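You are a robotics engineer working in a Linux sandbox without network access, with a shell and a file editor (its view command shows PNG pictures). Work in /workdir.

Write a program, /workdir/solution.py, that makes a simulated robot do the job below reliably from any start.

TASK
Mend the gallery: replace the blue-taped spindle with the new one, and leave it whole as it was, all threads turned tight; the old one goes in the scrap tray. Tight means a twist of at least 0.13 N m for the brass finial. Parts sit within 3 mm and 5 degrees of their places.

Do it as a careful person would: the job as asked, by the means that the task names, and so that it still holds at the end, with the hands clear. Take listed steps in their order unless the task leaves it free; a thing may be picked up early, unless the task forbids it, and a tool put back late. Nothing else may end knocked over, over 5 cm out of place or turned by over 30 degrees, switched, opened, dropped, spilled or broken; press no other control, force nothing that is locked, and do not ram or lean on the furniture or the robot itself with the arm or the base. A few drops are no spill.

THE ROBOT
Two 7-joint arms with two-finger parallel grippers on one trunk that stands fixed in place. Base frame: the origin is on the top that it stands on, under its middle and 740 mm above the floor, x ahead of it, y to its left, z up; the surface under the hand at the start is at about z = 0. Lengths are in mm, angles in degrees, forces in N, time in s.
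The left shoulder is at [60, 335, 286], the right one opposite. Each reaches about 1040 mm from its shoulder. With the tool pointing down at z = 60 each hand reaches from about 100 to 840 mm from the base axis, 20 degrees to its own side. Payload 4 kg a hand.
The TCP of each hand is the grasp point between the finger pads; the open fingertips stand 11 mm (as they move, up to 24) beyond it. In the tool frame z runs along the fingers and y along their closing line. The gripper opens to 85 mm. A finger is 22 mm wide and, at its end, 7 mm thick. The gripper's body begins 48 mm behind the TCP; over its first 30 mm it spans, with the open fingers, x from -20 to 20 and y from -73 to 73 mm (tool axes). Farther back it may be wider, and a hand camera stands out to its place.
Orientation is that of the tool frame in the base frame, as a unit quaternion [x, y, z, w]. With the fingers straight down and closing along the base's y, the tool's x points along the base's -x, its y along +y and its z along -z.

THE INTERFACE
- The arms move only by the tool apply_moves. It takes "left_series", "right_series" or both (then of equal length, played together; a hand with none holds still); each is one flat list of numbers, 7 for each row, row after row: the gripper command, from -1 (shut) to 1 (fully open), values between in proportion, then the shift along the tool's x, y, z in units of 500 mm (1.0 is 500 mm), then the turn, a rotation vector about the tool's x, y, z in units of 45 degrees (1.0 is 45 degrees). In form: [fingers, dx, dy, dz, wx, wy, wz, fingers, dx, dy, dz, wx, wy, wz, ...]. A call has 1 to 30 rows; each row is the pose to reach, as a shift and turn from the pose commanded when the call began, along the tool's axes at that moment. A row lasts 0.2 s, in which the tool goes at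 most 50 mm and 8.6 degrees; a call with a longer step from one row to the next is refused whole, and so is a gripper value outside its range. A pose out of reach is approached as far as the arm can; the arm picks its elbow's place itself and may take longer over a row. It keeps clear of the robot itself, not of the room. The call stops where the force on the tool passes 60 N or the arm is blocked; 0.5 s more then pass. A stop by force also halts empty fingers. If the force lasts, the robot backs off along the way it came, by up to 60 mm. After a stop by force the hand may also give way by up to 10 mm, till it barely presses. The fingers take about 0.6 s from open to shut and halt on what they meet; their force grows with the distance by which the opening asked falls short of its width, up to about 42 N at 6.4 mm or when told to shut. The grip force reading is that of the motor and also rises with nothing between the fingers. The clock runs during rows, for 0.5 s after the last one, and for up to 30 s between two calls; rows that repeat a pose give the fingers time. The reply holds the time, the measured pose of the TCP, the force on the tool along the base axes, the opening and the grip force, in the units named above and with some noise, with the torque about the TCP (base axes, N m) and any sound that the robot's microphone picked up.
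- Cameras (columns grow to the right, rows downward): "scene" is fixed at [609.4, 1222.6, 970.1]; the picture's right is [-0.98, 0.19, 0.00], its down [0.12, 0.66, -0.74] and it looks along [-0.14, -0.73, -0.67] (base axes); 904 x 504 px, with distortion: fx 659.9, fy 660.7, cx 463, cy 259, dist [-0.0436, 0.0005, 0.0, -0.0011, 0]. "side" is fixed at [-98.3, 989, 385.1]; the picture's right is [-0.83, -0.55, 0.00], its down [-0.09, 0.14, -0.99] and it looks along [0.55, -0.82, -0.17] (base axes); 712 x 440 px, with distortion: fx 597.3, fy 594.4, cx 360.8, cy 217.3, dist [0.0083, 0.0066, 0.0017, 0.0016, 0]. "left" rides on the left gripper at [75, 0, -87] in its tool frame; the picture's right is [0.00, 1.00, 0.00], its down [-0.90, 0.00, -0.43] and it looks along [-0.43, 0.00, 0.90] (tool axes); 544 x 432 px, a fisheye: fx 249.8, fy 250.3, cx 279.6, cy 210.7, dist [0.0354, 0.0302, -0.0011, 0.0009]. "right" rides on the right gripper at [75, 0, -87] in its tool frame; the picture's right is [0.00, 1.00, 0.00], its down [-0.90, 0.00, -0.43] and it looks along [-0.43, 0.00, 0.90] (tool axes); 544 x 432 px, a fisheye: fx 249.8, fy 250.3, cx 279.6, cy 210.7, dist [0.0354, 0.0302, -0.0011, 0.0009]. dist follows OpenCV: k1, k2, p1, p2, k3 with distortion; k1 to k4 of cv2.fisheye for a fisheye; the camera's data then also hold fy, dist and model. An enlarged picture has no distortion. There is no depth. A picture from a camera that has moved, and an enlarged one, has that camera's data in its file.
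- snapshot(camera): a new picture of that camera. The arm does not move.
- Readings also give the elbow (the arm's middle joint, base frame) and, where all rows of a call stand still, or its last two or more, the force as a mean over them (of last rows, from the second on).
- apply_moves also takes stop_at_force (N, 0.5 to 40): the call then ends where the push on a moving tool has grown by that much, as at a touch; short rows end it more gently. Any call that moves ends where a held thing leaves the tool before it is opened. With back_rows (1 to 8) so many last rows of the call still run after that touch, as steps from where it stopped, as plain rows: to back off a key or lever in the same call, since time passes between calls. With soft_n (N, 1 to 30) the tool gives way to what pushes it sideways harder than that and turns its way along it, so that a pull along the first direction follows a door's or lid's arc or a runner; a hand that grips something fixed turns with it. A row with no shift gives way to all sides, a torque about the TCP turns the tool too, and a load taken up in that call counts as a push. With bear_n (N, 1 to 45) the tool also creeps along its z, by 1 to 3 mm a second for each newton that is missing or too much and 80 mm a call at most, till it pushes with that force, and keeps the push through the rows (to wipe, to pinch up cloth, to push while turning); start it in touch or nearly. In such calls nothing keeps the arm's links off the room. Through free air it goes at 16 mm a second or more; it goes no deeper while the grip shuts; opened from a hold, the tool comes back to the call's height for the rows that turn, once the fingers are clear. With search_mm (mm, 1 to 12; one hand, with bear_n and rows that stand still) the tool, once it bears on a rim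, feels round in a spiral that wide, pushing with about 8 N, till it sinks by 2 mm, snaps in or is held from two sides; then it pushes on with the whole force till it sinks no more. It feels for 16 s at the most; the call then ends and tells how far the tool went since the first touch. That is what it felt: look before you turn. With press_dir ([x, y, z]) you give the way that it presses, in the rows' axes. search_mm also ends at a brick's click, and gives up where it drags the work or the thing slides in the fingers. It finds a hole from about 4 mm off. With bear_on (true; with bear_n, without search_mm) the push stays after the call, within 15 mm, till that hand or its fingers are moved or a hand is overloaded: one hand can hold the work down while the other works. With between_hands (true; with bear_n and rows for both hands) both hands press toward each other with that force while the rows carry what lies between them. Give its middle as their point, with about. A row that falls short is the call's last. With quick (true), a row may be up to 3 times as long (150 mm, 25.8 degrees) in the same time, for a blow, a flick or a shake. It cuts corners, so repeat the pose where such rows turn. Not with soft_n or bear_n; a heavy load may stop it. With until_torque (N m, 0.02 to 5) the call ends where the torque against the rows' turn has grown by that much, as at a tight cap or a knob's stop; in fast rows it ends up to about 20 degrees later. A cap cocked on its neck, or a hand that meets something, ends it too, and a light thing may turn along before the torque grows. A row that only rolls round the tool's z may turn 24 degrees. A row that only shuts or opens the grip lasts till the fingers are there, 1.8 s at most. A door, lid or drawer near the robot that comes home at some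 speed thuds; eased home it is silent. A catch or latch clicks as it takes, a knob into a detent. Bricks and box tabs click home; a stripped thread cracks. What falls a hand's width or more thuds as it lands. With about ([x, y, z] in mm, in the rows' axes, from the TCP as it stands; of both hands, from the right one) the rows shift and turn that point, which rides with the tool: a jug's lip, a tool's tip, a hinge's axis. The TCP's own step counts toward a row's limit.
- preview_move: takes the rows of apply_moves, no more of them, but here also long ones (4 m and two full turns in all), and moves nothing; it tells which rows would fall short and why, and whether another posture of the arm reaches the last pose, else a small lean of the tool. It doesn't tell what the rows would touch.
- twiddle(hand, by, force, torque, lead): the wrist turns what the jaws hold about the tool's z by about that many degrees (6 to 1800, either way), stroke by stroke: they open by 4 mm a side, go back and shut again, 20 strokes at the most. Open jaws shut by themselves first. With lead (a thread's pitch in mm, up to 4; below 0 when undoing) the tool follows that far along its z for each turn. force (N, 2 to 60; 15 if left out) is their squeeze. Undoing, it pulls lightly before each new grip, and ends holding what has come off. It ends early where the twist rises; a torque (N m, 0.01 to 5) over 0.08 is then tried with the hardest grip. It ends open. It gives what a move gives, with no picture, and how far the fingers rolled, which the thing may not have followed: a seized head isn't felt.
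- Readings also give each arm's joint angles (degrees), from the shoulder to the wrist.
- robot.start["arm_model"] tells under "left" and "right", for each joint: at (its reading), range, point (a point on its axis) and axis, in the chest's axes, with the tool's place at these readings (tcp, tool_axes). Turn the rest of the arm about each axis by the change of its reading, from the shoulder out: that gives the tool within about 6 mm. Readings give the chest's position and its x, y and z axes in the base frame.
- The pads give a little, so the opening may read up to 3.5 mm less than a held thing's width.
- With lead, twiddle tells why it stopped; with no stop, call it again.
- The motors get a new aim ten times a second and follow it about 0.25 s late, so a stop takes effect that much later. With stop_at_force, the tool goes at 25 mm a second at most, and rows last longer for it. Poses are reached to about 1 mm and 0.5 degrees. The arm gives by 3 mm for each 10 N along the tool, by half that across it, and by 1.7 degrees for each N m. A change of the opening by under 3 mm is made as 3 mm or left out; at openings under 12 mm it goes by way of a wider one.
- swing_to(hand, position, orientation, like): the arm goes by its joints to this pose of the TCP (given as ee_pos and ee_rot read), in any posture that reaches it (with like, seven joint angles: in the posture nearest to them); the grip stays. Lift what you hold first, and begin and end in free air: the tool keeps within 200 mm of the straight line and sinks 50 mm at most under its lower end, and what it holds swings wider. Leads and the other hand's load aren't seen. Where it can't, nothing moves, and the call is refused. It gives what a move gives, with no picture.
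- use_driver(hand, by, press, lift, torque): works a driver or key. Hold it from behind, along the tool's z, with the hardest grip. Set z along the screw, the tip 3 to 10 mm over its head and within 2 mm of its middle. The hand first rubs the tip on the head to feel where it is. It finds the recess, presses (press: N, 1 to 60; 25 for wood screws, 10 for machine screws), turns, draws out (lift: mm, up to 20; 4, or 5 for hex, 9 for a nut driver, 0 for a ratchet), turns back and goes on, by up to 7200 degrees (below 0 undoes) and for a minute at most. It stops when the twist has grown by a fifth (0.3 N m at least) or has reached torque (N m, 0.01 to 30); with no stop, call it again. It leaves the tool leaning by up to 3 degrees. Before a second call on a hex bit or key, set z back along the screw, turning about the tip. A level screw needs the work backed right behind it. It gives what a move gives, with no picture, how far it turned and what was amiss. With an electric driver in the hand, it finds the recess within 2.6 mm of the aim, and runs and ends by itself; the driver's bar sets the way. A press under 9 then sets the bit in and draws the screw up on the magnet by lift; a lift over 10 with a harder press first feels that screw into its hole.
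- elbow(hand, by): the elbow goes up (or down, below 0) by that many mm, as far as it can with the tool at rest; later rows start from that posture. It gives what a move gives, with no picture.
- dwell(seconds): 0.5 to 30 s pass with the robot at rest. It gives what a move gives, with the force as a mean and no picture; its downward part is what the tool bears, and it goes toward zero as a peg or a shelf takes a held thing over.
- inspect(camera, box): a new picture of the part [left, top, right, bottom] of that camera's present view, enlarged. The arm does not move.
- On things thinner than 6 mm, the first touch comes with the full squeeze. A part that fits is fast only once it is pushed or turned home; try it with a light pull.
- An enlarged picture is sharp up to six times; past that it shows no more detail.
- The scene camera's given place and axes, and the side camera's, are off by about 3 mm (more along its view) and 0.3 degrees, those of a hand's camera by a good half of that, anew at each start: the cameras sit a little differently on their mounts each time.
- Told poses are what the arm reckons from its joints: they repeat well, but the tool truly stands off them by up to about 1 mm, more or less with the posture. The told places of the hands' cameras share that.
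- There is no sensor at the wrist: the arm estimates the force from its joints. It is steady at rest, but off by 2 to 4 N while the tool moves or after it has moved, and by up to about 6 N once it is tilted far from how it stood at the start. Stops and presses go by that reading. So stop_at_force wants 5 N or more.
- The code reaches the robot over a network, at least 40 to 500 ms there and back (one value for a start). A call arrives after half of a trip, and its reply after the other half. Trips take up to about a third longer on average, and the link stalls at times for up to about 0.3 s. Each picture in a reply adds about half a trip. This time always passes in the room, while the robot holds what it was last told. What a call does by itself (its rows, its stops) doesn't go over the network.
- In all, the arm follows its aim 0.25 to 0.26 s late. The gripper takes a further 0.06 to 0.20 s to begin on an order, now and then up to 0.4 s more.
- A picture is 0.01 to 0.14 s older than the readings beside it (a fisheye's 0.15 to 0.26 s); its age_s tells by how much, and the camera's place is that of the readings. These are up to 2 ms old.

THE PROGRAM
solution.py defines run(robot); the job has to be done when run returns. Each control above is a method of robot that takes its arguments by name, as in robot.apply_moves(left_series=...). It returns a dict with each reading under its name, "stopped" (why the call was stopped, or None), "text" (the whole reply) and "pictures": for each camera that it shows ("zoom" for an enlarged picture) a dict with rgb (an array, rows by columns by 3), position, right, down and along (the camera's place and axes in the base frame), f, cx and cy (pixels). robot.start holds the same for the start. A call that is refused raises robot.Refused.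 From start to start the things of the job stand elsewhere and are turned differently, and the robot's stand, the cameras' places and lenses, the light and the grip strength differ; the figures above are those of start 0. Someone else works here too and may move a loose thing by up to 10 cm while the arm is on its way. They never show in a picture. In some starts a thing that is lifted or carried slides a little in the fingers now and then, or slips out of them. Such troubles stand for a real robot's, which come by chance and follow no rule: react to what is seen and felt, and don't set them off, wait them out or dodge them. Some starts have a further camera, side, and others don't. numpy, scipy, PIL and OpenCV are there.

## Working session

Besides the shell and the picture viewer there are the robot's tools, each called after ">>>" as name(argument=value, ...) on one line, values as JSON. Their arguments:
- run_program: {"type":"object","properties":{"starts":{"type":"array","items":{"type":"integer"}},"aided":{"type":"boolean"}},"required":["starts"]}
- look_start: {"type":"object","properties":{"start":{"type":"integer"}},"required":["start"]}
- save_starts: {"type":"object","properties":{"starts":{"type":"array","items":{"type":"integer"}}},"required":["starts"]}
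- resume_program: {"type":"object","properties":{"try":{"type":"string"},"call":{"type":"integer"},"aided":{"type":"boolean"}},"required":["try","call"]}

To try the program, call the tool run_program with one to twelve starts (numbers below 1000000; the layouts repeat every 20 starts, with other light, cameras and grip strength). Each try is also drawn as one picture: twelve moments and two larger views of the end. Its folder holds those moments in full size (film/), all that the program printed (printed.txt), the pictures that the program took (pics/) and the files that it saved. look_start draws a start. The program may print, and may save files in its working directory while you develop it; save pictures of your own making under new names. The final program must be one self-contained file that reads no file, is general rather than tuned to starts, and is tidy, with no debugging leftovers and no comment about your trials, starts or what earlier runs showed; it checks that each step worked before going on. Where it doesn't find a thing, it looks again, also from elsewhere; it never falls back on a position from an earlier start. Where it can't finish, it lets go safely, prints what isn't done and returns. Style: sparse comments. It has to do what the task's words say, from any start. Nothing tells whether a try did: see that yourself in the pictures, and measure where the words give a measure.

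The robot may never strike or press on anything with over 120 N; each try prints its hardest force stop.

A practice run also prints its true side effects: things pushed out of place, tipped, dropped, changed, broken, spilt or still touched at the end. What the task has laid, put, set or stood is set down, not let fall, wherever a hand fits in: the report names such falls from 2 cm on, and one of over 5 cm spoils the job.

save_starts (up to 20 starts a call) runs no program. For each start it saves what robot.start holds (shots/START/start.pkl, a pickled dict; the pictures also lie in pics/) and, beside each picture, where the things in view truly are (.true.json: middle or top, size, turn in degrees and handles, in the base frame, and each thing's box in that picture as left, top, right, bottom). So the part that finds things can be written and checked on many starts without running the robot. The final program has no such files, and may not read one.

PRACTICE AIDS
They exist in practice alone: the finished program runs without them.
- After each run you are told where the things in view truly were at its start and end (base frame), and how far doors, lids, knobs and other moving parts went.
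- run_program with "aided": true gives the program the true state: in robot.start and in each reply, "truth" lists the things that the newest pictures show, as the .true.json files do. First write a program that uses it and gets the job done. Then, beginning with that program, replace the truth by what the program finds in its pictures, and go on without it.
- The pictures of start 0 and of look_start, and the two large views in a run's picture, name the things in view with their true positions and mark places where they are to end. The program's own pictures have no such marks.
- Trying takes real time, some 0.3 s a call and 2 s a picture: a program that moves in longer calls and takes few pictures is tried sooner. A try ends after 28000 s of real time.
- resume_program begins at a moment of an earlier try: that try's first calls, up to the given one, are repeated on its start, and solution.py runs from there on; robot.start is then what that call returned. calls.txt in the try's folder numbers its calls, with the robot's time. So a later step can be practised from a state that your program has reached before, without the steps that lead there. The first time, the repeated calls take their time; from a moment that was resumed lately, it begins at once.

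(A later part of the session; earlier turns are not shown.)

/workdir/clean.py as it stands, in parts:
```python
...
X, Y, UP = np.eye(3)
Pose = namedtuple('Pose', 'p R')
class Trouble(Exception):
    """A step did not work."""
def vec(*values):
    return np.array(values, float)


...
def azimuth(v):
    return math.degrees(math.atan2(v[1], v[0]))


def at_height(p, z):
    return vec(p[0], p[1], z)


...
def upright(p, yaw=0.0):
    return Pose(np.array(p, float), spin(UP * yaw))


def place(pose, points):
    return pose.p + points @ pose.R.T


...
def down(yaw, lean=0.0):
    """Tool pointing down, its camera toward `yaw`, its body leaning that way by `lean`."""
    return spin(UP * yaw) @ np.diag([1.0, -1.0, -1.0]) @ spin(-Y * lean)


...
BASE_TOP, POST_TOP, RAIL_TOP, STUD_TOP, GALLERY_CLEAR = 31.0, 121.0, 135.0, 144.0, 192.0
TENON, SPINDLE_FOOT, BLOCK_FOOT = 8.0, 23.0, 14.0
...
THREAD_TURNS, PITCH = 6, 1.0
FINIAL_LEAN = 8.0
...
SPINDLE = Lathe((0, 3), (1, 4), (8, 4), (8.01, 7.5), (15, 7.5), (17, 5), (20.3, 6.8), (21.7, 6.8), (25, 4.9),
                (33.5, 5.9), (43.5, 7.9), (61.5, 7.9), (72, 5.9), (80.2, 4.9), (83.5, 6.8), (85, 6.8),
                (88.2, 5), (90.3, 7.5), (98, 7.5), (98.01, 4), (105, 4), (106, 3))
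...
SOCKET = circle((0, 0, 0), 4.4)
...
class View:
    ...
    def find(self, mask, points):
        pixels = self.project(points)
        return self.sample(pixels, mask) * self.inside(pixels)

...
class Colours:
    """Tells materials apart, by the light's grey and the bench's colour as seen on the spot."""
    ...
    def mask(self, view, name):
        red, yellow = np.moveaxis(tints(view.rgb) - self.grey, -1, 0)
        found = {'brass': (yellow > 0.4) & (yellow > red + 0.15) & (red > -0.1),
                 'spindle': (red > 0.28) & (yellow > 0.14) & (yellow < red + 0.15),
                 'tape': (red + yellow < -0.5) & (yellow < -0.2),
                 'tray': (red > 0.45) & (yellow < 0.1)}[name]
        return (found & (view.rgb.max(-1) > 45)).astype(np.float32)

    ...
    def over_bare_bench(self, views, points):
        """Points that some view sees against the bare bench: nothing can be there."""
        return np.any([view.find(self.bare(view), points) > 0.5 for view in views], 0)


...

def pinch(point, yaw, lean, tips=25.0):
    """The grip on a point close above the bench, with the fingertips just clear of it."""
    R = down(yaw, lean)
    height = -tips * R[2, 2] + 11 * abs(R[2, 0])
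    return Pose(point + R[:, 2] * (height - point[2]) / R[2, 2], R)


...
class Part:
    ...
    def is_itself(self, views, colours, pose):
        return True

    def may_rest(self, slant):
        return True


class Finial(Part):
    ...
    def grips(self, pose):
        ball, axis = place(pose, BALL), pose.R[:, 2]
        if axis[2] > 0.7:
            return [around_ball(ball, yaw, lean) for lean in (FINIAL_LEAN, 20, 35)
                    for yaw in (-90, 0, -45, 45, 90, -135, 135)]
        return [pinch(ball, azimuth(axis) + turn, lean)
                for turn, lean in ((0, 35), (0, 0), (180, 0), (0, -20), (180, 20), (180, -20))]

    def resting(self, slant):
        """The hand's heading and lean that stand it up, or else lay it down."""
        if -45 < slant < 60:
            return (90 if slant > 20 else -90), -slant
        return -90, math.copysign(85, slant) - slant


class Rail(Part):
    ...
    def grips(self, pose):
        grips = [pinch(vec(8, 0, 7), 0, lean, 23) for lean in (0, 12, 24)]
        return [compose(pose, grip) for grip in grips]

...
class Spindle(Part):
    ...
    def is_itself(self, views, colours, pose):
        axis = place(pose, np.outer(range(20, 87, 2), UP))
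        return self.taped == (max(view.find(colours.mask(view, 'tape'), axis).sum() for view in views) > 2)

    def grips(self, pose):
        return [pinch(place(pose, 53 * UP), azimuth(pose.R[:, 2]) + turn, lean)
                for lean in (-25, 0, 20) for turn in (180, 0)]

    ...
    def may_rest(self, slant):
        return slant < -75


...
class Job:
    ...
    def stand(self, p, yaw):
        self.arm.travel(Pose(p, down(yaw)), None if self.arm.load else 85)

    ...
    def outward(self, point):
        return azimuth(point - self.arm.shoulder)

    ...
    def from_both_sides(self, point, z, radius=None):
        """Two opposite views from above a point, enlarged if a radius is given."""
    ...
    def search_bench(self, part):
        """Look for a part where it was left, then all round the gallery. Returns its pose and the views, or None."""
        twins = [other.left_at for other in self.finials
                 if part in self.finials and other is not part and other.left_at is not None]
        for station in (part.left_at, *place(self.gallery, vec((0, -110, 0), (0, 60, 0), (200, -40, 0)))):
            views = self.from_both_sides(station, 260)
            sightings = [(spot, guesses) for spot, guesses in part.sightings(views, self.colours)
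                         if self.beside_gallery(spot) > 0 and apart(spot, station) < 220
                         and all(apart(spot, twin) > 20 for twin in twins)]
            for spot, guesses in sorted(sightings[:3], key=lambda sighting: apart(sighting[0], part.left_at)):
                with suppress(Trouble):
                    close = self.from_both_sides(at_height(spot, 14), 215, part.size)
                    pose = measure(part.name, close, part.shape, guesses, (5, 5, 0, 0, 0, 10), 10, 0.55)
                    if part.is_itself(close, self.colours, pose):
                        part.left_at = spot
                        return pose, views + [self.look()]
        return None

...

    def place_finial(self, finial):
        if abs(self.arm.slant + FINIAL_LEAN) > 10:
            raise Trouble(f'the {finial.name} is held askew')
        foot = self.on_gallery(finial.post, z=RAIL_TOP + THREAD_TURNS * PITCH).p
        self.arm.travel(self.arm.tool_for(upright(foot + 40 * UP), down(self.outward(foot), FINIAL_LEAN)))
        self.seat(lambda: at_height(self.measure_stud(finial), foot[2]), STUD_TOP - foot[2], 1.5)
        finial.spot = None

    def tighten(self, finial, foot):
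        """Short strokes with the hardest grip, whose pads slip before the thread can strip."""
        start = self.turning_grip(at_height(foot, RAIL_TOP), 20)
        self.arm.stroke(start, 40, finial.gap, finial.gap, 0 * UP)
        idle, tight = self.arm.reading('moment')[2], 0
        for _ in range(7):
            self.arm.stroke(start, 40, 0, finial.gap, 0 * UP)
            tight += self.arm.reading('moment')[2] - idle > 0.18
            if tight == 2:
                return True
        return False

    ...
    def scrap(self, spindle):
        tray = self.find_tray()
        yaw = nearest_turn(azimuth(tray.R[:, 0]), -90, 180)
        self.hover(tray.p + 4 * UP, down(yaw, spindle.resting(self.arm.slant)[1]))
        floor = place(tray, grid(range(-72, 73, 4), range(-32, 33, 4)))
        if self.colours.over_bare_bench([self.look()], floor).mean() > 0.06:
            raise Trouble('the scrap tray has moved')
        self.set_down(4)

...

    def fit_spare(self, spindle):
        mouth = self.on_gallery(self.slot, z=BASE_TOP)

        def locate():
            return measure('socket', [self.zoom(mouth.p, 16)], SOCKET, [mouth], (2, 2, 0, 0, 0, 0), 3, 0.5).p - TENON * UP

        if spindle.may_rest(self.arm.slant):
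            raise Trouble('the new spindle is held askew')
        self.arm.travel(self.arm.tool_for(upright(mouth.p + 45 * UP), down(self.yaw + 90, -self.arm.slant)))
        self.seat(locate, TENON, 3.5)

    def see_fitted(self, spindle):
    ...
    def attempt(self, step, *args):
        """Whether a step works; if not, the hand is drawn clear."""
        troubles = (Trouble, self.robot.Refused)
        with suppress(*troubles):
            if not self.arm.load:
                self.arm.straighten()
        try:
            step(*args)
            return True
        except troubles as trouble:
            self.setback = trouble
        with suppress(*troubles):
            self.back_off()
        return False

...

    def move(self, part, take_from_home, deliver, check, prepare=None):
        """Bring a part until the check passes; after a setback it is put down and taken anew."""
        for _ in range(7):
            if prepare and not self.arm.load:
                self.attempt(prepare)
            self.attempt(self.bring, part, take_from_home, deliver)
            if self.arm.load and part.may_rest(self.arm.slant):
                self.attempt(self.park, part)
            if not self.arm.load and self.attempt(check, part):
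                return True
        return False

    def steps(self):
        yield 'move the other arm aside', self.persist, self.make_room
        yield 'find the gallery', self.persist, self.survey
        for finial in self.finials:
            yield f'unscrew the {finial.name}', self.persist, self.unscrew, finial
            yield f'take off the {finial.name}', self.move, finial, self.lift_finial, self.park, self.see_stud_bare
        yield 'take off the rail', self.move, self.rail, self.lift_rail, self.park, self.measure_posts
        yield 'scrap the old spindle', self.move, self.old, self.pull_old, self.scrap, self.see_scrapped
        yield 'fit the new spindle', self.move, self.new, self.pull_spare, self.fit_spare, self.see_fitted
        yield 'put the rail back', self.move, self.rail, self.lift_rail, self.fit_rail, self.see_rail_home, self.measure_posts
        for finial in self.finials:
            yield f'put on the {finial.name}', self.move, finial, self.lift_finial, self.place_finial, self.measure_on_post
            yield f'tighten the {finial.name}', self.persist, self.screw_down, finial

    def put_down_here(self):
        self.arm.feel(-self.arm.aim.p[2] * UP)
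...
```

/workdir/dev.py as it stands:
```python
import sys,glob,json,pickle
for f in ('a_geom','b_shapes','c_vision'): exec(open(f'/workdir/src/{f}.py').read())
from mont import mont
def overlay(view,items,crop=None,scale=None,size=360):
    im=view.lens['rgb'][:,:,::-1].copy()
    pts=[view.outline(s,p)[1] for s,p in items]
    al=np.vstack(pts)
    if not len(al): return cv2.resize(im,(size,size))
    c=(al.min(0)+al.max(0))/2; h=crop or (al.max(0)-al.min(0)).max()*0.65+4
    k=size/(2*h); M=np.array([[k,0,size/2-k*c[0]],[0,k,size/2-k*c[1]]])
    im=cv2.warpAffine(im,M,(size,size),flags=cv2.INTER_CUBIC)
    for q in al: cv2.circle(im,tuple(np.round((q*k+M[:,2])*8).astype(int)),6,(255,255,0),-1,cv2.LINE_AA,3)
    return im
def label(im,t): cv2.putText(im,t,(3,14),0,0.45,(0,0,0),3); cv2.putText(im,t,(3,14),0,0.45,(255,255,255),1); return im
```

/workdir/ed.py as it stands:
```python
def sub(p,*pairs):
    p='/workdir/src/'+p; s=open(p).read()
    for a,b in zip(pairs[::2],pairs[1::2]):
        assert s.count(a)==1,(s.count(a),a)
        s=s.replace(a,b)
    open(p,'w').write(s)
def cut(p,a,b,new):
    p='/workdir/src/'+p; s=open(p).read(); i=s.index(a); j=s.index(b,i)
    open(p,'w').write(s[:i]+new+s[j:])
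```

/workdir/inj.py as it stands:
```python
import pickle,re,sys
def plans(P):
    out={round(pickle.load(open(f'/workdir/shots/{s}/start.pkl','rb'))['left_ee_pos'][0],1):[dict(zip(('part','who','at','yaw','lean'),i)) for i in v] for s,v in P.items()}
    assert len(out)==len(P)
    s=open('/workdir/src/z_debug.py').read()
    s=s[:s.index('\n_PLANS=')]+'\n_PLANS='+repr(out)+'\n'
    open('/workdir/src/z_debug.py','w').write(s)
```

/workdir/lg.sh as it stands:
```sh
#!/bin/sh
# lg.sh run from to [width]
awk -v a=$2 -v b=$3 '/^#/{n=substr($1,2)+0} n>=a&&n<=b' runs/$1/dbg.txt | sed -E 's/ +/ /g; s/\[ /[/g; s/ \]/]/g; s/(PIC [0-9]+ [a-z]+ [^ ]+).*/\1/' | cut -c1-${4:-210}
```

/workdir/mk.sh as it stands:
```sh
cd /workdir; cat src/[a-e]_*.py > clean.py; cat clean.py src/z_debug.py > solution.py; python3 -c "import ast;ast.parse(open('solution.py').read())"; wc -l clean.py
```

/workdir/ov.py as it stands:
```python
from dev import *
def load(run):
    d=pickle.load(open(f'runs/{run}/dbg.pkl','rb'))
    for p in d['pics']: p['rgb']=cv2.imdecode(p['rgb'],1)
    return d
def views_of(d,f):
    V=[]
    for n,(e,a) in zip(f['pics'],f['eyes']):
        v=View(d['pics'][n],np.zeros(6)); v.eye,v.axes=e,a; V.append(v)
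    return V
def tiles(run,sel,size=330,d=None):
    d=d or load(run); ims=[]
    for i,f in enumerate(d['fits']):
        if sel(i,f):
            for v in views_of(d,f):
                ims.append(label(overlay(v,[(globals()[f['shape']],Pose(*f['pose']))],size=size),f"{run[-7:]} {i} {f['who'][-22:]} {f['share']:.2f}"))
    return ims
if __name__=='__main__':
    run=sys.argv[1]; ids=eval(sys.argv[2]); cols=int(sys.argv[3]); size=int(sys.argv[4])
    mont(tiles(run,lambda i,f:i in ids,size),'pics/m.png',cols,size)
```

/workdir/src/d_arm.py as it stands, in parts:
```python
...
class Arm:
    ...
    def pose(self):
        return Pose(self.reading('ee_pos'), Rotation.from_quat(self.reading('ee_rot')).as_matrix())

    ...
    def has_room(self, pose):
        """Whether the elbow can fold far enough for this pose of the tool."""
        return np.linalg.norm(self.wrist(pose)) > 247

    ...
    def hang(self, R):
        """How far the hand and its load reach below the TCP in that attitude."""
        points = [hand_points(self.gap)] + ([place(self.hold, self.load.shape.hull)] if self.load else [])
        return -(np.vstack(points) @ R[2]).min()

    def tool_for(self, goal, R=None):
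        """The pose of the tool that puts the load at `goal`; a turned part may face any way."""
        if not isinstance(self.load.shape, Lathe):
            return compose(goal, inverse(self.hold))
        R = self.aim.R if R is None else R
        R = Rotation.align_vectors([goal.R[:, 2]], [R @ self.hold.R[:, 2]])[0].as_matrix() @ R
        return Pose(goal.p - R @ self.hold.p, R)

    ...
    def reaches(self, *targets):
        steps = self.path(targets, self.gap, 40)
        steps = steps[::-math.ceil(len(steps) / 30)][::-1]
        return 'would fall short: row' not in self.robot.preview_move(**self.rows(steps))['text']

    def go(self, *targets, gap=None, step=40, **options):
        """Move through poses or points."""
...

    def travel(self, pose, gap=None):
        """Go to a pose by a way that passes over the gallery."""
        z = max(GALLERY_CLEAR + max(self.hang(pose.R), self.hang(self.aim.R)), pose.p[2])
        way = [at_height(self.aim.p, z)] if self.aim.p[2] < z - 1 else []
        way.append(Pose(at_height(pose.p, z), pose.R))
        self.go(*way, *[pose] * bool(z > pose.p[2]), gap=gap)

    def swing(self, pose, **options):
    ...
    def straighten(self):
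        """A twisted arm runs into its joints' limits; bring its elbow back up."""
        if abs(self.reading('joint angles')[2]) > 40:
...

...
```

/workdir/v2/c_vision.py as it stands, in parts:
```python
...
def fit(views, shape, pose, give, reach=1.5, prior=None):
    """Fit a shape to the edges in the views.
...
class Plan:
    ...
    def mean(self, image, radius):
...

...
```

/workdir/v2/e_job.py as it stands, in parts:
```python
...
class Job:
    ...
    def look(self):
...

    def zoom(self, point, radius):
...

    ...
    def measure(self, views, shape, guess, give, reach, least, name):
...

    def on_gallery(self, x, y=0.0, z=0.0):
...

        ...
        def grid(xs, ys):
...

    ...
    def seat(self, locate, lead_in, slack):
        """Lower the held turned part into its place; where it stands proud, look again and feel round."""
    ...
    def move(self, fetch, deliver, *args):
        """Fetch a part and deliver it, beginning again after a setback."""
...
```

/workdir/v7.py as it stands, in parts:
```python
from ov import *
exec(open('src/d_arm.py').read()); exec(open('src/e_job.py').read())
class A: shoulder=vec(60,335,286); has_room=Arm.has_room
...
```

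View /workdir/pics/m.png

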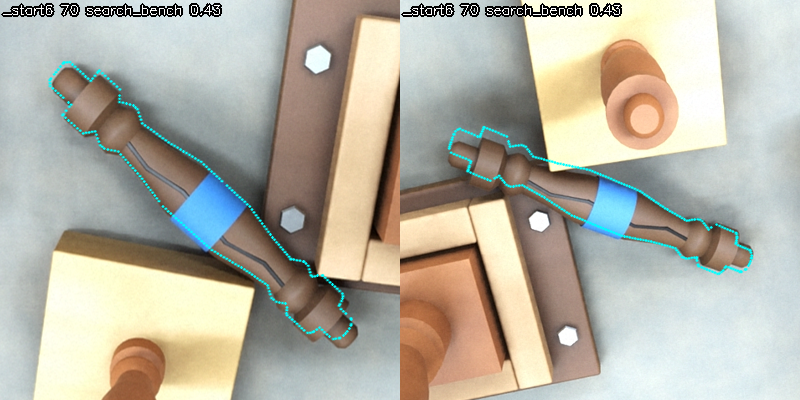

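```bash
cd /workdir && ./lg.sh 022_start29 164 186 120 | head -30; python3 -c "
from ov import *
d=load('022_start29')
ims=[p['rgb'] for p in d['pics'] if 'scrap' in p['who']]
print([(p['who'],p['call']) for p in d['pics'] if 'scrap' in p['who']])
cv2.imwrite('pics/m.png',cv2.resize(np.hstack(ims[:3]),None,fx=0.7,fy=0.7)[...,::-1])
"
```

```text
#164 452.0 pull_old/reach_in/settle [276.3 352.9 122.7] e [0.1 -0.1 -0.3] yaw 90.0 [0.1 -47.] F [-0.4, -2.3, 1.0] Mz -0.
#165 453.1 pull_old/take/grip [276.4 353. 122.7] e [0.2 0. -0.3] yaw 90.0 [0. -47.] F [-0.6, -2.4, 0.9] Mz -0.17 w 14.8 
#166 454.7 pull_old/draw_out/feel [276.4 353. 142.4] e [0.2 0. -0.6] yaw 90.0 [0.1 -47.] F [-2.0, -1.2, -0.6] Mz -0.1 w 
#167 458.1 scrap/find_tray [513.4 311.5 330.7] e [-0.3 0.5 0.7] yaw 90.2 [0.1 -0.1] F [-0.9, -0.1, -0.7] Mz 0.0 w 14.8 4
#168 PIC 36 snapshot scrap/find_tray
#170 466.2 scrap/hover [621.1 360.1 74.1] e [-0.3 0.2 0.8] yaw -88.0 [1.2 -32.9] F [-2.2, -0.2, 0.5] Mz 0.1 w 14.8 41.1 
#171 PIC 37 snapshot scrap
#172 468.9 back_off [621.3 360.5 216.9] e [-0.1 0.6 0.6] yaw -88.0 [1.2 -32.9] F [-0.6, -0.9, 0.3] Mz -0.12 w 14.8 40.4 
FAILED bring old spindle | the scrap tray has moved | t 468.9 #172
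#173 475.7 scrap/find_tray [512.7 311.3 330.7] e [-1. 0.3 0.7] yaw 90.0 [0.2 0.1] F [-0.4, 2.2, -1.0] Mz 0.06 w 14.8 41.
#174 PIC 38 snapshot scrap/find_tray
#176 483.7 scrap/hover [622. 360.2 74.3] e [0.7 0.2 1.] yaw -88.1 [1.2 -32.9] F [-1.3, -0.3, -1.6] Mz 0.03 w 14.8 40.5 j
#177 PIC 39 snapshot scrap
#178 487.4 scrap/set_down/feel [622. 360.5 30.2] e [0.7 0.5 -0.] yaw -88.1 [1.2 -32.9] F [-1.8, -0.4, 2.4] Mz 0.14 w 14.
#179 488.6 scrap/set_down/let_go/grip [622. 360.5 30.1] e [0.7 0.5 -0.1] yaw -88.1 [1.2 -32.9] F [-1.6, -0.4, 1.7] Mz 0.
#180 490.1 scrap/set_down/let_go [620.4 385.8 67.] e [-0.1 0.1 -0.1] yaw -88.1 [1.2 -32.9] F [-3.7, 0.4, 0.2] Mz 0.18 w 
#181 492.5 straighten/swing [619.5 387.1 350.8] e [-1. 1.4 0.8] yaw -88.2 [1.1 -32.8] F [0.0, -0.2, 1.1] Mz 0.02 w 28.1 
#182 SWING 497.9 [-5.5, 2.8, -4.4, 94.6, 0.1, 82.7, 0.9] None
#183 501.0 see_scrapped/find_tray [513.7 310.3 329.4] e [0. -0.7 -0.6] yaw 89.8 [-0.2 0.1] F [-1.6, 0.0, -3.1] Mz -0.19 
#184 PIC 40 snapshot see_scrapped/find_tray
#185 PIC 41 inspect see_scrapped
#186 502.9 pull_spare/find_spare [468.6 320.6 319.7] e [-0.1 -0.3 -0.3] yaw 89.8 [0.2 -0.] F [-0.3, 0.9, -2.1] Mz -0.07 
[('scrap/find_tray', 168), ('scrap', 171), ('scrap/find_tray', 174), ('scrap', 177), ('see_scrapped/find_tray', 184), ('see_scrapped', 185)]
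```

View /workdir/pics/m.png

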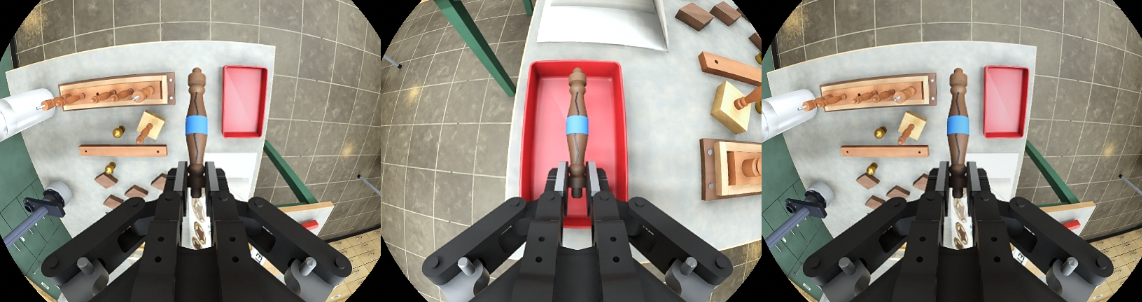

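```bash
cd /workdir && cp -r src v3a && python3 - <<'EOF'
from ed import *
sub('c_vision.py',
'''def pinch(point, yaw, lean, tips=25.0):
    """The grip on a point close above the bench, with the fingertips just clear of it."""
    R = down(yaw, lean)
    height = -tips * R[2, 2] + 11 * abs(R[2, 0])
    return Pose(point + R[:, 2] * (height - point[2]) / R[2, 2], R)
''','''def pose_at_rest(views, shape, guesses):
    """A loose part rests flat, unless it plainly fits better propped on something. Returns it as `fit` does."""
    flat = max((fit(views, shape, guess, (5, 5, 0, 0, 0, 10), 10) for guess in guesses), key=lambda found: found[1])
    propped = fit(views, shape, flat[0], (5, 5, 5, 8, 8, 5), 4)
    return propped if propped[1] > flat[1] + 0.12 else flat


def pinch(point, above, yaw, lean, tips=25.0):
    """The grip on a point that is so far `above` its support, with the fingertips just clear of that."""
    R = down(yaw, lean)
    height = -tips * R[2, 2] + 11 * abs(R[2, 0])
    return Pose(point + R[:, 2] * (height - above) / R[2, 2], R)
''',
'''        return [pinch(ball, azimuth(axis) + turn, lean)
                for turn, lean in ((0, 35), (0, 0), (180, 0), (0, -20), (180, 20), (180, -20))]

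    def resting(self, slant):
        """The hand's heading and lean that stand it up, or else lay it down."""
        if -45 < slant < 60:
            return (90 if slant > 20 else -90), -slant
        return -90, math.copysign(85, slant) - slant
''','''        return [pinch(ball, 13.4, azimuth(axis) + turn, lean)
                for turn, lean in ((0, 30), (0, 15), (0, 0), (0, -20), (180, 0), (180, 20), (180, -20))]

    def resting(self, slant):
        """The hand's heading and lean that stand it up, or else lay it down."""
        return -90, -slant if -45 < slant < 25 else 0
''',
'pinch(vec(8, 0, 7), 0, lean, 23)','pinch(vec(8, 0, 7), 7, 0, lean, 23)',
'pinch(place(pose, 53 * UP), azimuth','pinch(place(pose, 53 * UP), 7.8, azimuth')
sub('d_arm.py',
'''    def travel(self, pose, gap=None):
        """Go to a pose by a way that passes over the gallery."""
        z = max(GALLERY_CLEAR + max(self.hang(pose.R), self.hang(self.aim.R)), pose.p[2])
        way = [at_height(self.aim.p, z)] if self.aim.p[2] < z - 1 else []
        way.append(Pose(at_height(pose.p, z), pose.R))
        self.go(*way, *[pose] * bool(z > pose.p[2]), gap=gap)
''','''    def way_to(self, pose):
        """A way that passes over the gallery."""
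        z = max(GALLERY_CLEAR + max(self.hang(pose.R), self.hang(self.aim.R)), pose.p[2])
        way = [at_height(self.aim.p, z)] if self.aim.p[2] < z - 1 else []
        return way + [Pose(at_height(pose.p, z), pose.R)] + [pose] * bool(z > pose.p[2])

    def travel(self, pose, gap=None):
        self.go(*self.way_to(pose), gap=gap)
''')
sub('e_job.py',
'''            views = self.from_both_sides(station, 260)
''','''            self.arm.straighten()
            views = self.from_both_sides(station, 260)
''',
'''                    pose = measure(part.name, close, part.shape, guesses, (5, 5, 0, 0, 0, 10), 10, 0.55)
                    if part.is_itself(close, self.colours, pose):
''','''                    pose, share = pose_at_rest(close, part.shape, guesses)
                    if share > 0.55 and part.is_itself(close, self.colours, pose):
''',
'''        if abs(self.arm.slant + FINIAL_LEAN) > 10:
            raise Trouble(f'the {finial.name} is held askew')
        foot = self.on_gallery(finial.post, z=RAIL_TOP + THREAD_TURNS * PITCH).p
        self.arm.travel(self.arm.tool_for(upright(foot + 40 * UP), down(self.outward(foot), FINIAL_LEAN)))
        self.seat(''','''        foot = self.on_gallery(finial.post, z=RAIL_TOP + THREAD_TURNS * PITCH).p
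        self.raise_over(foot + 40 * UP)
        self.seat(''',
'''    def place_finial(self, finial):
''','''    def raise_over(self, foot):
        """Bring the held finial upright to a point; one that was picked up lying comes in from the side."""
        slant = self.arm.slant
        yaws = [self.outward(foot)] * (slant < 30) + [self.yaw + turn for turn in (-90, -60, 90, 60)]
        for yaw in yaws * (-40 < slant < 110):
            tool = self.arm.tool_for(upright(foot), down(yaw, -slant))
            way = self.arm.way_to(Pose(tool.p, down(yaw, FINIAL_LEAN))) + [tool]
            if self.arm.has_room(tool) and self.arm.reaches(*way):
                self.arm.go(*way)
                return
        raise Trouble(f'the {self.arm.load.name} is held askew')

    def place_finial(self, finial):
''',
'''        floor = place(tray, grid(range(-72, 73, 4), range(-32, 33, 4)))
        if self.colours.over_bare_bench([self.look()], floor).mean() > 0.06:''',
'''        floor = place(tray, grid(range(-72, 73, 4), (-36, -32, -28, 28, 32, 36)))
        if self.colours.over_bare_bench([self.look()], floor).mean() > 0.08:''',
'''    def fit_spare(self, spindle):
        mouth = self.on_gallery(self.slot, z=BASE_TOP)

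        def locate():
            return measure('socket', [self.zoom(mouth.p, 16)], SOCKET, [mouth], (2, 2, 0, 0, 0, 0), 3, 0.5).p - TENON * UP

        if spindle.may_rest(self.arm.slant):
            raise Trouble('the new spindle is held askew')
        self.arm.travel(self.arm.tool_for(upright(mouth.p + 45 * UP), down(self.yaw + 90, -self.arm.slant)))
        self.seat(locate, TENON, 3.5)
''','''    def measure_socket(self):
        mouth = self.on_gallery(self.slot, z=BASE_TOP)
        return measure('socket', [self.zoom(mouth.p, 16)], SOCKET, [mouth], (2, 2, 0, 0, 0, 0), 3, 0.5).p

    def see_socket_free(self):
        self.stand(self.on_gallery(self.slot, z=175).p, self.yaw + 90)
        self.measure_socket()

    def fit_spare(self, spindle):
        if spindle.may_rest(self.arm.slant):
            raise Trouble('the new spindle is held askew')
        above = self.on_gallery(self.slot, z=BASE_TOP + 45)
        self.arm.travel(self.arm.tool_for(above, down(self.yaw + 90, -self.arm.slant)))
        self.seat(lambda: self.measure_socket() - TENON * UP, TENON, 3.5)
''',
'''        for _ in range(7):
            if prepare and not self.arm.load:''','''        for _ in range(tries):
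            if prepare and not self.arm.load:''',
'check, prepare=None):','check, prepare=None, tries=8):',
'''    def steps(self):
''','''    def scrap_old(self):
        return self.move(self.old, self.pull_old, self.scrap, self.see_scrapped, tries=3)

    def take_out_old(self):
        """If the old spindle has fallen where the hand cannot get at it yet, the mending goes first."""
        return self.scrap_old() or not self.arm.load and self.attempt(self.see_socket_free) or self.scrap_old()

    def leave_old_scrapped(self):
        return self.attempt(self.see_scrapped, self.old) or self.scrap_old()

    def steps(self):
''',
'''        yield 'scrap the old spindle', self.move, self.old, self.pull_old, self.scrap, self.see_scrapped
''','''        yield 'take out the old spindle', self.take_out_old
''',
'''self.persist, self.screw_down, finial
''','''self.persist, self.screw_down, finial
        yield 'leave the old spindle in the tray', self.leave_old_scrapped
''')
EOF
grep -n "def pull_old" -A8 src/e_job.py
```

```text
449:    def pull_old(self, spindle):
450-        pose, R = self.on_gallery(self.slot, z=SPINDLE_FOOT), down(self.yaw + 90, 55)
451-        self.arm.travel(Pose(pose.p + 92 * UP - 69 * R[:, 2], R), spindle.gap)
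452-        pose = measure(spindle.name, [self.zoom(pose.p + 60 * UP, 60)], SPINDLE, [pose], (1, 0.3, 0, 0, 0, 0), 2, 0.25)
453-        self.reach_in(spindle, Pose(pose.p + 92 * UP - 14 * R[:, 2], R), R[:, 2])
454-        self.take(spindle, pose, look=False)
455-        self.draw_out(20)
456-
457-    def scrap(self, spindle):
```

```bash
cd /workdir && python3 - <<'EOF'
from ed import *
sub('e_job.py',
'''        pose = measure(spindle.name, [self.zoom(pose.p + 60 * UP, 60)], SPINDLE, [pose], (1, 0.3, 0, 0, 0, 0), 2, 0.25)
''','''        views = [self.zoom(pose.p + 60 * UP, 60)]
        if not spindle.is_itself(views, self.colours, pose):
            raise Trouble('the old spindle was not found')
        pose = measure(spindle.name, views, SPINDLE, [pose], (1, 0.3, 0, 0, 0, 0), 2, 0.25)
''')
EOF
sh mk.sh; python3 - <<'EOF'
from ov import *
import glob,json
for r in sorted(glob.glob('runs/02[012]_*/dbg.pkl')):
    run=r.split('/')[1]; d=load(run)
    C=Colours.__new__(Colours); C.grey=d['grey']; C.bench=d['bench']
    out=[]
    for f in d['fits']:
        if f['who'].endswith('pull_old'):
            v=views_of(d,f)[0]; pose=Pose(*f['guess'])
            out.append((round(float(v.find(C.mask(v,'tape'),place(pose,np.outer(range(20,87,2),UP))).sum()),1),round(f['share'],2)))
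    print(run,d['gallery'] and d['gallery'][0].round(),out[:2])
EOF
```

```text
1341 clean.py
021_start21 [350. 290.   0.] [(7.5, 0.68)]
021_start23 [351. 290.   0.] [(7.2, 0.7)]
021_start25 [299. 290.   0.] [(8.0, 0.72)]
021_start27 [300. 390.   0.] [(7.0, 0.67)]
021_start29 [299. 340.   0.] []
022_start0 [350. 390.   0.] [(6.8, np.float64(0.73)), (0.0, np.float64(0.13))]
022_start25 [299. 290.   0.] [(7.0, np.float64(0.72))]
022_start29 [299. 340.   0.] [(7.0, np.float64(0.73))]
022_start3 [349. 288.   0.] [(7.0, np.float64(0.7))]
022_start4 [350. 291.   0.] [(7.0, np.float64(0.67))]
022_start6 [348. 288.   0.] [(7.3, np.float64(0.71)), (0.0, np.float64(0.15))]
```

```bash
cd /workdir && python3 - <<'EOF'
import json,glob
for s in range(20):
    t=json.load(open(glob.glob(f'shots/{s}/pics/*scene.true.json')[0]))
    t=t if isinstance(t,list) else t.get('things',t)
    b=[x for x in t if 'base' in x['name']][0]
    print(s,[round(v) for v in b.get('centre',b.get('middle'))[:2]],end='; ')
EOF
python3 -c "
from inj import plans
plans({
2:[('far','place_finial',(-20,-150,65),-90,60),('near','place_finial',(40,-140,65),0,60)],
9:[('far','place_finial',(20,-120,200),0,30),('near','place_finial',(0,-140,65),-45,60)],
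3:[('far','place_finial',(60,-120,65),-90,60),('near','place_finial',(-100,-70,215),0,8)],
7:[('far','place_finial',(60,-130,65),0,60),('near','place_finial',(30,-150,65),-90,60)],
6:[('old','scrap',(200,40,200),90,55)],
1:[('old','scrap',(150,-150,200),0,30),('near','place_finial',(0,-140,65),-90,60)],
})"; sh mk.sh
```

```text
1341 clean.pyTraceback (most recent call last):
  File "<stdin>", line 5, in <module>
IndexError: list index out of range
```

>>> run_program(starts=[2,9,3,7,6,1])

```text
start 2: the program ran to its end; ended at 1367 s after 605 calls; force stops 0; side effects: none; picture: runs/023_start2/film.png
truly, at the start (base frame, mm): spindle middle [366.0, 440.0, 76.0], turned -180.0 degrees; spindle middle [322.0, 440.0, 76.0], turned -180.0 degrees; spindle middle [399.0, 353.0, 67.0], turned 148.0 degrees; spindle middle [234.0, 440.0, 76.0], turned -180.0 degrees; top rail middle [300.0, 440.0, 128.0], turned 180.0 degrees; brass finial middle [412.0, 440.0, 155.0], turned -180.0 degrees; brass finial middle [188.0, 440.0, 155.0], turned -180.0 degrees; blue-taped spindle middle [278.0, 440.0, 76.0], turned -180.0 degrees; scrap tray top [619.0, 380.0, 4.0], turned -176.0 degrees; parquetry leaflet middle [589.0, 60.0, 133.0], turned -90.0 degrees; broad diamond middle [420.0, 80.0, 10.0], turned -99.0 degrees; broad diamond middle [325.0, 128.0, 10.0], turned -86.0 degrees; broad diamond middle [230.0, 80.0, 10.0], turned -82.0 degrees; ten-sided frame middle [285.0, -100.0, 12.0], turned -90.0 degrees; broad diamond middle [420.0, 175.0, 10.0], turned -83.0 degrees; gallery base middle [300.0, 440.0, 77.0], turned -180.0 degrees
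truly, at the end (base frame, mm): spindle middle [366.0, 440.0, 76.0], turned 179.0 degrees; spindle middle [322.0, 440.0, 76.0], turned 179.0 degrees; spindle middle [278.0, 440.0, 76.0], turned 132.0 degrees; spindle middle [235.0, 441.0, 76.0], turned 179.0 degrees; top rail middle [301.0, 440.0, 128.0], turned 179.0 degrees; brass finial middle [412.0, 439.0, 155.0], turned -137.0 degrees; brass finial middle [418.0, 210.0, 13.0], turned 51.0 degrees; blue-taped spindle middle [617.0, 383.0, 12.0], turned 5.0 degrees; scrap tray top [620.0, 380.0, 4.0], turned -176.0 degrees; spindle block middle [405.0, 362.0, 11.0], turned 160.0 degrees; gallery base middle [300.0, 440.0, 77.0], turned 180.0 degrees; broad diamond middle [431.0, 162.0, 10.0], turned -96.0 degrees; slim diamond middle [325.0, -328.0, 10.0], turned -86.0 degrees; broad diamond middle [325.0, 128.0, 10.0], turned -86.0 degrees; broad diamond middle [230.0, 175.0, 10.0], turned -96.0 degrees; slim diamond middle [420.0, -280.0, 10.0], turned -99.0 degrees
INJECT far (-20, -150, 65)
FAILED bring far finial | the far finial slipped out of the fingers | t 612.1 #254
FAILED measure_on_post far finial | the far finial is not where it should be | t 621.3 #260
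INJECT near (40, -140, 65)
FAILED bring near finial | the near finial slipped out of the fingers | t 850.8 #346
FAILED measure_on_post near finial | the near finial is not where it should be | t 860.3 #352
FAILED bring near finial | the near finial is held askew | t 896.7 #372
FAILED measure_on_post near finial | the near finial is not where it should be | t 922.4 #386
FAILED bring near finial | the stud is not where it should be | t 965.4 #407
FAILED measure_on_post near finial | the near finial is not where it should be | t 998.7 #423
FAILED bring near finial | the stud is not where it should be | t 1041.6 #444
FAILED measure_on_post near finial | the near finial is not where it should be | t 1074.7 #460
FAILED bring near finial | the stud is not where it should be | t 1121.0 #483
FAILED measure_on_post near finial | the near finial is not where it should be | t 1153.7 #499
FAILED bring near finial | the stud is not where it should be | t 1197.4 #520
FAILED measure_on_post near finial | the near finial is not where it should be | t 1230.2 #536
FAILED bring near finial | the stud is not where it should be | t 1275.0 #558
FAILED measure_on_post near finial | the near finial is not where it should be | t 1307.4 #574
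FAILED bring near finial | the near finial slipped out of the fingers | t 1348.9 #596
FAILED measure_on_post near finial | the near finial is not where it should be | t 1363.0 #604
Stopped: the near finial is not where it should be. Not done: put on the near finial, tighten the near finial, leave the old spindle in the tray

start 9: the program ran to its end; ended at 986 s after 464 calls; force stops 0; side effects: none; picture: runs/023_start9/film.png
truly, at the start (base frame, mm): spindle middle [366.0, 340.0, 76.0], turned -180.0 degrees; spindle middle [322.0, 340.0, 76.0], turned -180.0 degrees; spindle middle [401.0, 253.0, 67.0], turned 152.0 degrees; spindle middle [234.0, 340.0, 76.0], turned -180.0 degrees; top rail middle [300.0, 340.0, 128.0], turned 180.0 degrees; brass finial middle [412.0, 340.0, 155.0], turned -180.0 degrees; brass finial middle [188.0, 340.0, 155.0], turned -180.0 degrees; blue-taped spindle middle [278.0, 340.0, 76.0], turned -180.0 degrees; scrap tray top [626.0, 312.0, 4.0], turned -178.0 degrees; broad diamond middle [325.0, 28.0, 10.0], turned -86.0 degrees; broad diamond middle [420.0, -20.0, 10.0], turned -99.0 degrees; parquetry leaflet middle [589.0, -40.0, 133.0], turned -90.0 degrees; broad diamond middle [420.0, 75.0, 10.0], turned -83.0 degrees; broad diamond middle [230.0, -20.0, 10.0], turned -82.0 degrees; broad diamond middle [230.0, 75.0, 10.0], turned -96.0 degrees; spindle block middle [401.0, 253.0, 11.0], turned 152.0 degrees
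truly, at the end (base frame, mm): spindle middle [365.0, 341.0, 76.0], turned -179.0 degrees; spindle middle [321.0, 341.0, 76.0], turned -179.0 degrees; spindle middle [277.0, 341.0, 76.0], turned 152.0 degrees; spindle middle [233.0, 341.0, 76.0], turned 180.0 degrees; top rail middle [299.0, 341.0, 128.0], turned 180.0 degrees; brass finial middle [96.0, 248.0, 13.0], turned -114.0 degrees; brass finial middle [263.0, 126.0, 20.0], turned 56.0 degrees; blue-taped spindle middle [630.0, 312.0, 12.0], turned 2.0 degrees; scrap tray top [626.0, 312.0, 4.0], turned -178.0 degrees; gallery base middle [299.0, 341.0, 77.0], turned 180.0 degrees; spindle block middle [401.0, 253.0, 11.0], turned 152.0 degrees; slim diamond middle [420.0, -380.0, 10.0], turned -99.0 degrees; scrap tray middle [626.0, 312.0, 18.0], turned -178.0 degrees; ten-sided frame middle [285.0, -200.0, 12.0], turned -90.0 degrees; slim diamond middle [325.0, -428.0, 10.0], turned -86.0 degrees; broad diamond middle [420.0, 75.0, 10.0], turned -83.0 degrees
INJECT far (20, -120, 200)
FAILED bring far finial | the far finial slipped out of the fingers | t 601.0 #258
FAILED measure_on_post far finial | the far finial is not where it should be | t 609.9 #264
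FAILED bring far finial | the far finial is not where it should be | t 663.4 #292
FAILED measure_on_post far finial | the far finial is not where it should be | t 671.6 #298
FAILED bring far finial | a pose is out of reach | t 695.3 #311
FAILED measure_on_post far finial | the far finial is not where it should be | t 704.8 #317
FAILED bring far finial | the far finial is not where it should be | t 767.0 #347
FAILED measure_on_post far finial | the far finial is not where it should be | t 775.1 #353
FAILED bring far finial | a pose is out of reach | t 798.7 #366
FAILED measure_on_post far finial | the far finial is not where it should be | t 808.7 #372
FAILED bring far finial | the far finial is not where it should be | t 870.8 #402
FAILED measure_on_post far finial | the far finial is not where it should be | t 879.0 #408
FAILED bring far finial | a pose is out of reach | t 903.0 #421
FAILED measure_on_post far finial | the far finial is not where it should be | t 912.6 #427
FAILED bring far finial | the far finial is not where it should be | t 974.6 #457
FAILED measure_on_post far finial | the far finial is not where it should be | t 982.8 #463
Stopped: the far finial is not where it should be. Not done: put on the far finial, tighten the far finial, put on the near finial, tighten the near finial, leave the old spindle in the tray

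start 3: the program ran to its end; ended at 1118 s after 468 calls; force stops 0; side effects: none; picture: runs/023_start3/film.png
truly, at the start (base frame, mm): spindle middle [416.0, 290.0, 76.0], turned -180.0 degrees; spindle middle [372.0, 290.0, 76.0], turned -180.0 degrees; spindle middle [566.0, 259.0, 67.0], turned -160.0 degrees; spindle middle [284.0, 290.0, 76.0], turned -180.0 degrees; top rail middle [350.0, 290.0, 128.0], turned 180.0 degrees; brass finial middle [462.0, 290.0, 155.0], turned -180.0 degrees; brass finial middle [238.0, 290.0, 155.0], turned -180.0 degrees; blue-taped spindle middle [328.0, 290.0, 76.0], turned -180.0 degrees; scrap tray top [687.0, 262.0, 4.0], turned -180.0 degrees; broad diamond middle [375.0, -22.0, 10.0], turned -86.0 degrees; broad diamond middle [280.0, 25.0, 10.0], turned -96.0 degrees; broad diamond middle [470.0, 25.0, 10.0], turned -83.0 degrees; broad diamond middle [280.0, -70.0, 10.0], turned -82.0 degrees; broad diamond middle [470.0, -70.0, 10.0], turned -99.0 degrees; parquetry leaflet middle [639.0, -90.0, 133.0], turned -90.0 degrees; gallery base middle [350.0, 290.0, 77.0], turned -180.0 degrees
truly, at the end (base frame, mm): spindle middle [417.0, 290.0, 76.0], turned 180.0 degrees; spindle middle [373.0, 290.0, 76.0], turned 180.0 degrees; spindle middle [329.0, 290.0, 76.0], turned -160.0 degrees; spindle middle [285.0, 290.0, 76.0], turned -179.0 degrees; top rail middle [350.0, 290.0, 128.0], turned 180.0 degrees; brass finial middle [463.0, 289.0, 155.0], turned 176.0 degrees; brass finial middle [239.0, 291.0, 155.0], turned -166.0 degrees; blue-taped spindle middle [691.0, 263.0, 12.0], turned 1.0 degrees; scrap tray top [688.0, 262.0, 4.0], turned -180.0 degrees; gallery base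 middle [351.0, 290.0, 77.0], turned 180.0 degrees; spindle block middle [566.0, 259.0, 11.0], turned -160.0 degrees; ten-sided frame middle [335.0, -250.0, 12.0], turned -90.0 degrees; slim diamond middle [375.0, -478.0, 10.0], turned -86.0 degrees; slim diamond middle [470.0, -430.0, 10.0], turned -99.0 degrees
INJECT far (60, -120, 65)
FAILED bring far finial | the far finial slipped out of the fingers | t 563.0 #248
FAILED measure_on_post far finial | the far finial is not where it should be | t 571.9 #254
FAILED bring far finial | the stud is not where it should be | t 621.9 #279
FAILED measure_on_post far finial | the far finial is not where it should be | t 653.8 #295
INJECT near (-100, -70, 215)
FAILED bring near finial | the near finial slipped out of the fingers | t 919.3 #396
FAILED measure_on_post near finial | the near finial is not where it should be | t 928.1 #402

start 7: the program ran to its end; ended at 1111 s after 424 calls; force stops 0; side effects: none; picture: runs/023_start7/film.png
truly, at the start (base frame, mm): spindle middle [366.0, 390.0, 76.0], turned -180.0 degrees; spindle middle [322.0, 390.0, 76.0], turned -180.0 degrees; spindle middle [438.0, 305.0, 67.0], turned -180.0 degrees; spindle middle [234.0, 390.0, 76.0], turned -180.0 degrees; top rail middle [300.0, 390.0, 128.0], turned 180.0 degrees; brass finial middle [412.0, 390.0, 155.0], turned -180.0 degrees; brass finial middle [188.0, 390.0, 155.0], turned -180.0 degrees; blue-taped spindle middle [278.0, 390.0, 76.0], turned -180.0 degrees; scrap tray top [627.0, 374.0, 4.0], turned -176.0 degrees; broad diamond middle [420.0, 30.0, 10.0], turned -99.0 degrees; broad diamond middle [325.0, 78.0, 10.0], turned -86.0 degrees; parquetry leaflet middle [589.0, 10.0, 133.0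], turned -90.0 degrees; broad diamond middle [420.0, 125.0, 10.0], turned -83.0 degrees; broad diamond middle [230.0, 30.0, 10.0], turned -82.0 degrees; gallery base middle [300.0, 390.0, 77.0], turned -180.0 degrees; broad diamond middle [230.0, 125.0, 10.0], turned -96.0 degrees
truly, at the end (base frame, mm): spindle middle [365.0, 390.0, 76.0], turned 180.0 degrees; spindle middle [321.0, 390.0, 76.0], turned 180.0 degrees; spindle middle [277.0, 390.0, 76.0], turned 179.0 degrees; spindle middle [233.0, 391.0, 76.0], turned 179.0 degrees; top rail middle [299.0, 390.0, 128.0], turned 179.0 degrees; brass finial middle [411.0, 389.0, 155.0], turned -22.0 degrees; brass finial middle [187.0, 391.0, 155.0], turned 37.0 degrees; blue-taped spindle middle [618.0, 376.0, 12.0], turned 4.0 degrees; scrap tray top [627.0, 374.0, 4.0], turned -176.0 degrees; gallery base middle [299.0, 390.0, 77.0], turned 180.0 degrees; spindle block middle [438.0, 305.0, 11.0], turned -180.0 degrees; broad diamond middle [420.0, 125.0, 10.0], turned -83.0 degrees; slim diamond middle [325.0, -378.0, 10.0], turned -86.0 degrees; slim diamond middle [420.0, -330.0, 10.0], turned -99.0 degrees; scrap tray middle [627.0, 374.0, 18.0], turned -176.0 degrees; slim diamond middle [420.0, -425.0, 10.0], turned -83.0 degrees
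INJECT far (60, -130, 65)
FAILED bring far finial | the far finial slipped out of the fingers | t 647.4 #257
FAILED measure_on_post far finial | the far finial is not where it should be | t 657.4 #263
INJECT near (30, -150, 65)
FAILED bring near finial | the near finial slipped out of the fingers | t 888.7 #343
FAILED measure_on_post near finial | the near finial is not where it should be | t 898.2 #349

start 6: the program ran to its end; ended at 913 s after 381 calls; force stops 0; side effects: none; picture: runs/023_start6/film.png
truly, at the start (base frame, mm): spindle middle [416.0, 290.0, 76.0], turned -180.0 degrees; spindle middle [372.0, 290.0, 76.0], turned -180.0 degrees; spindle middle [543.0, 353.0, 67.0], turned 176.0 degrees; spindle middle [284.0, 290.0, 76.0], turned -180.0 degrees; top rail middle [350.0, 290.0, 128.0], turned 180.0 degrees; brass finial middle [462.0, 290.0, 155.0], turned -180.0 degrees; brass finial middle [238.0, 290.0, 155.0], turned -180.0 degrees; blue-taped spindle middle [328.0, 290.0, 76.0], turned -180.0 degrees; scrap tray top [664.0, 249.0, 4.0], turned -171.0 degrees; broad diamond middle [470.0, 25.0, 10.0], turned -83.0 degrees; parquetry leaflet middle [639.0, -90.0, 133.0], turned -90.0 degrees; broad diamond middle [375.0, -22.0, 10.0], turned -86.0 degrees; broad diamond middle [470.0, -70.0, 10.0], turned -99.0 degrees; broad diamond middle [280.0, 25.0, 10.0], turned -96.0 degrees; gallery base middle [350.0, 290.0, 77.0], turned -180.0 degrees; broad diamond middle [280.0, -70.0, 10.0], turned -82.0 degrees
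truly, at the end (base frame, mm): spindle middle [416.0, 290.0, 76.0], turned 179.0 degrees; spindle middle [372.0, 290.0, 76.0], turned -179.0 degrees; spindle middle [328.0, 290.0, 76.0], turned 176.0 degrees; spindle middle [284.0, 291.0, 76.0], turned -179.0 degrees; top rail middle [350.0, 290.0, 128.0], turned 179.0 degrees; brass finial middle [462.0, 289.0, 155.0], turned -166.0 degrees; brass finial middle [238.0, 291.0, 155.0], turned 109.0 degrees; blue-taped spindle middle [661.0, 251.0, 12.0], turned 9.0 degrees; scrap tray top [665.0, 249.0, 4.0], turned -171.0 degrees; gallery base middle [350.0, 290.0, 77.0], turned 180.0 degrees; spindle block middle [543.0, 354.0, 11.0], turned 177.0 degrees; ten-sided frame middle [335.0, -250.0, 12.0], turned -90.0 degrees; slim diamond middle [375.0, -478.0, 10.0], turned -86.0 degrees; slim diamond middle [470.0, -430.0, 10.0], turned -99.0 degrees; scrap tray middle [665.0, 249.0, 18.0], turned -171.0 degrees
INJECT old (200, 40, 200)
FAILED bring old spindle | the old spindle slipped out of the fingers | t 427.0 #167
FAILED see_scrapped old spindle | the old spindle is not in the tray | t 433.3 #172

start 1: the program ran to its end; ended at 628 s after 302 calls; force stops 0; side effects: gallery split was dropped, not set down; picture: runs/023_start1/film.png
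truly, at the start (base frame, mm): spindle middle [416.0, 290.0, 76.0], turned -180.0 degrees; spindle middle [372.0, 290.0, 76.0], turned -180.0 degrees; spindle middle [483.0, 214.0, 67.0], turned -159.0 degrees; spindle middle [284.0, 290.0, 76.0], turned -180.0 degrees; top rail middle [350.0, 290.0, 128.0], turned 180.0 degrees; brass finial middle [462.0, 290.0, 155.0], turned -180.0 degrees; brass finial middle [238.0, 290.0, 155.0], turned -180.0 degrees; blue-taped spindle middle [328.0, 290.0, 76.0], turned -180.0 degrees; scrap tray top [666.0, 295.0, 4.0], turned 177.0 degrees; broad diamond middle [375.0, -22.0, 10.0], turned -86.0 degrees; broad diamond middle [280.0, 25.0, 10.0], turned -96.0 degrees; broad diamond middle [470.0, 25.0, 10.0], turned -83.0 degrees; broad diamond middle [280.0, -70.0, 10.0], turned -82.0 degrees; broad diamond middle [470.0, -70.0, 10.0], turned -99.0 degrees; spindle block middle [483.0, 214.0, 11.0], turned -159.0 degrees; gallery base middle [350.0, 290.0, 77.0], turned -180.0 degrees
truly, at the end (base frame, mm): spindle middle [415.0, 290.0, 76.0], turned -180.0 degrees; spindle middle [371.0, 290.0, 76.0], turned -180.0 degrees; spindle middle [473.0, 165.0, 26.0], turned 158.0 degrees; spindle middle [283.0, 290.0, 76.0], turned -180.0 degrees; top rail middle [350.0, 131.0, 7.0], turned -180.0 degrees; brass finial middle [385.0, 190.0, 20.0], turned -158.0 degrees; brass finial middle [314.0, 194.0, 20.0], turned 63.0 degrees; blue-taped spindle middle [480.0, 163.0, 8.0], turned -118.0 degrees; scrap tray top [666.0, 295.0, 4.0], turned 177.0 degrees; gallery base middle [349.0, 290.0, 77.0], turned -180.0 degrees; spindle block middle [483.0, 216.0, 11.0], turned -159.0 degrees; ten-sided frame middle [335.0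, -250.0, 12.0], turned -90.0 degrees; slim diamond middle [375.0, -478.0, 10.0], turned -86.0 degrees; slim diamond middle [470.0, -430.0, 10.0], turned -99.0 degrees; scrap tray middle [666.0, 295.0, 18.0], turned 177.0 degrees
INJECT old (150, -150, 200)
FAILED bring old spindle | the old spindle slipped out of the fingers | t 434.1 #168
FAILED see_scrapped old spindle | the old spindle is not in the tray | t 439.1 #173
FAILED bring old spindle | something is in the way to the old spindle | t 479.8 #193
FAILED see_scrapped old spindle | the old spindle is not in the tray | t 486.7 #198
FAILED bring old spindle | something is in the way to the old spindle | t 518.3 #213
FAILED see_scrapped old spindle | the old spindle is not in the tray | t 526.0 #219
FAILED bring new spindle | the new spindle is not where it should be | t 536.3 #227
FAILED see_fitted new spindle | the new spindle is not where it should be | t 540.9 #231
FAILED bring new spindle | the new spindle is not where it should be | t 548.2 #237
FAILED see_fitted new spindle | the new spindle is not where it should be | t 552.8 #241
FAILED bring new spindle | the new spindle is not where it should be | t 560.1 #247
FAILED see_fitted new spindle | the new spindle is not where it should be | t 564.7 #251
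FAILED bring new spindle | the new spindle is not where it should be | t 572.0 #257
FAILED see_fitted new spindle | the new spindle is not where it should be | t 576.6 #261
FAILED bring new spindle | the new spindle is not where it should be | t 583.9 #267
FAILED see_fitted new spindle | the new spindle is not where it should be | t 588.5 #271
FAILED bring new spindle | the new spindle is not where it should be | t 595.8 #277
FAILED see_fitted new spindle | the new spindle is not where it should be | t 600.4 #281
FAILED bring new spindle | the new spindle is not where it should be | t 608.1 #287
FAILED see_fitted new spindle | the new spindle is not where it should be | t 612.7 #291
FAILED bring new spindle | the new spindle is not where it should be | t 620.0 #297
FAILED see_fitted new spindle | the new spindle is not where it should be | t 624.6 #301
Stopped: the new spindle is not where it should be. Not done: fit the new spindle, put the rail back, put on the far finial, tighten the far finial, put on the near finial, tighten the near finial, leave the old spindle in the tray
```

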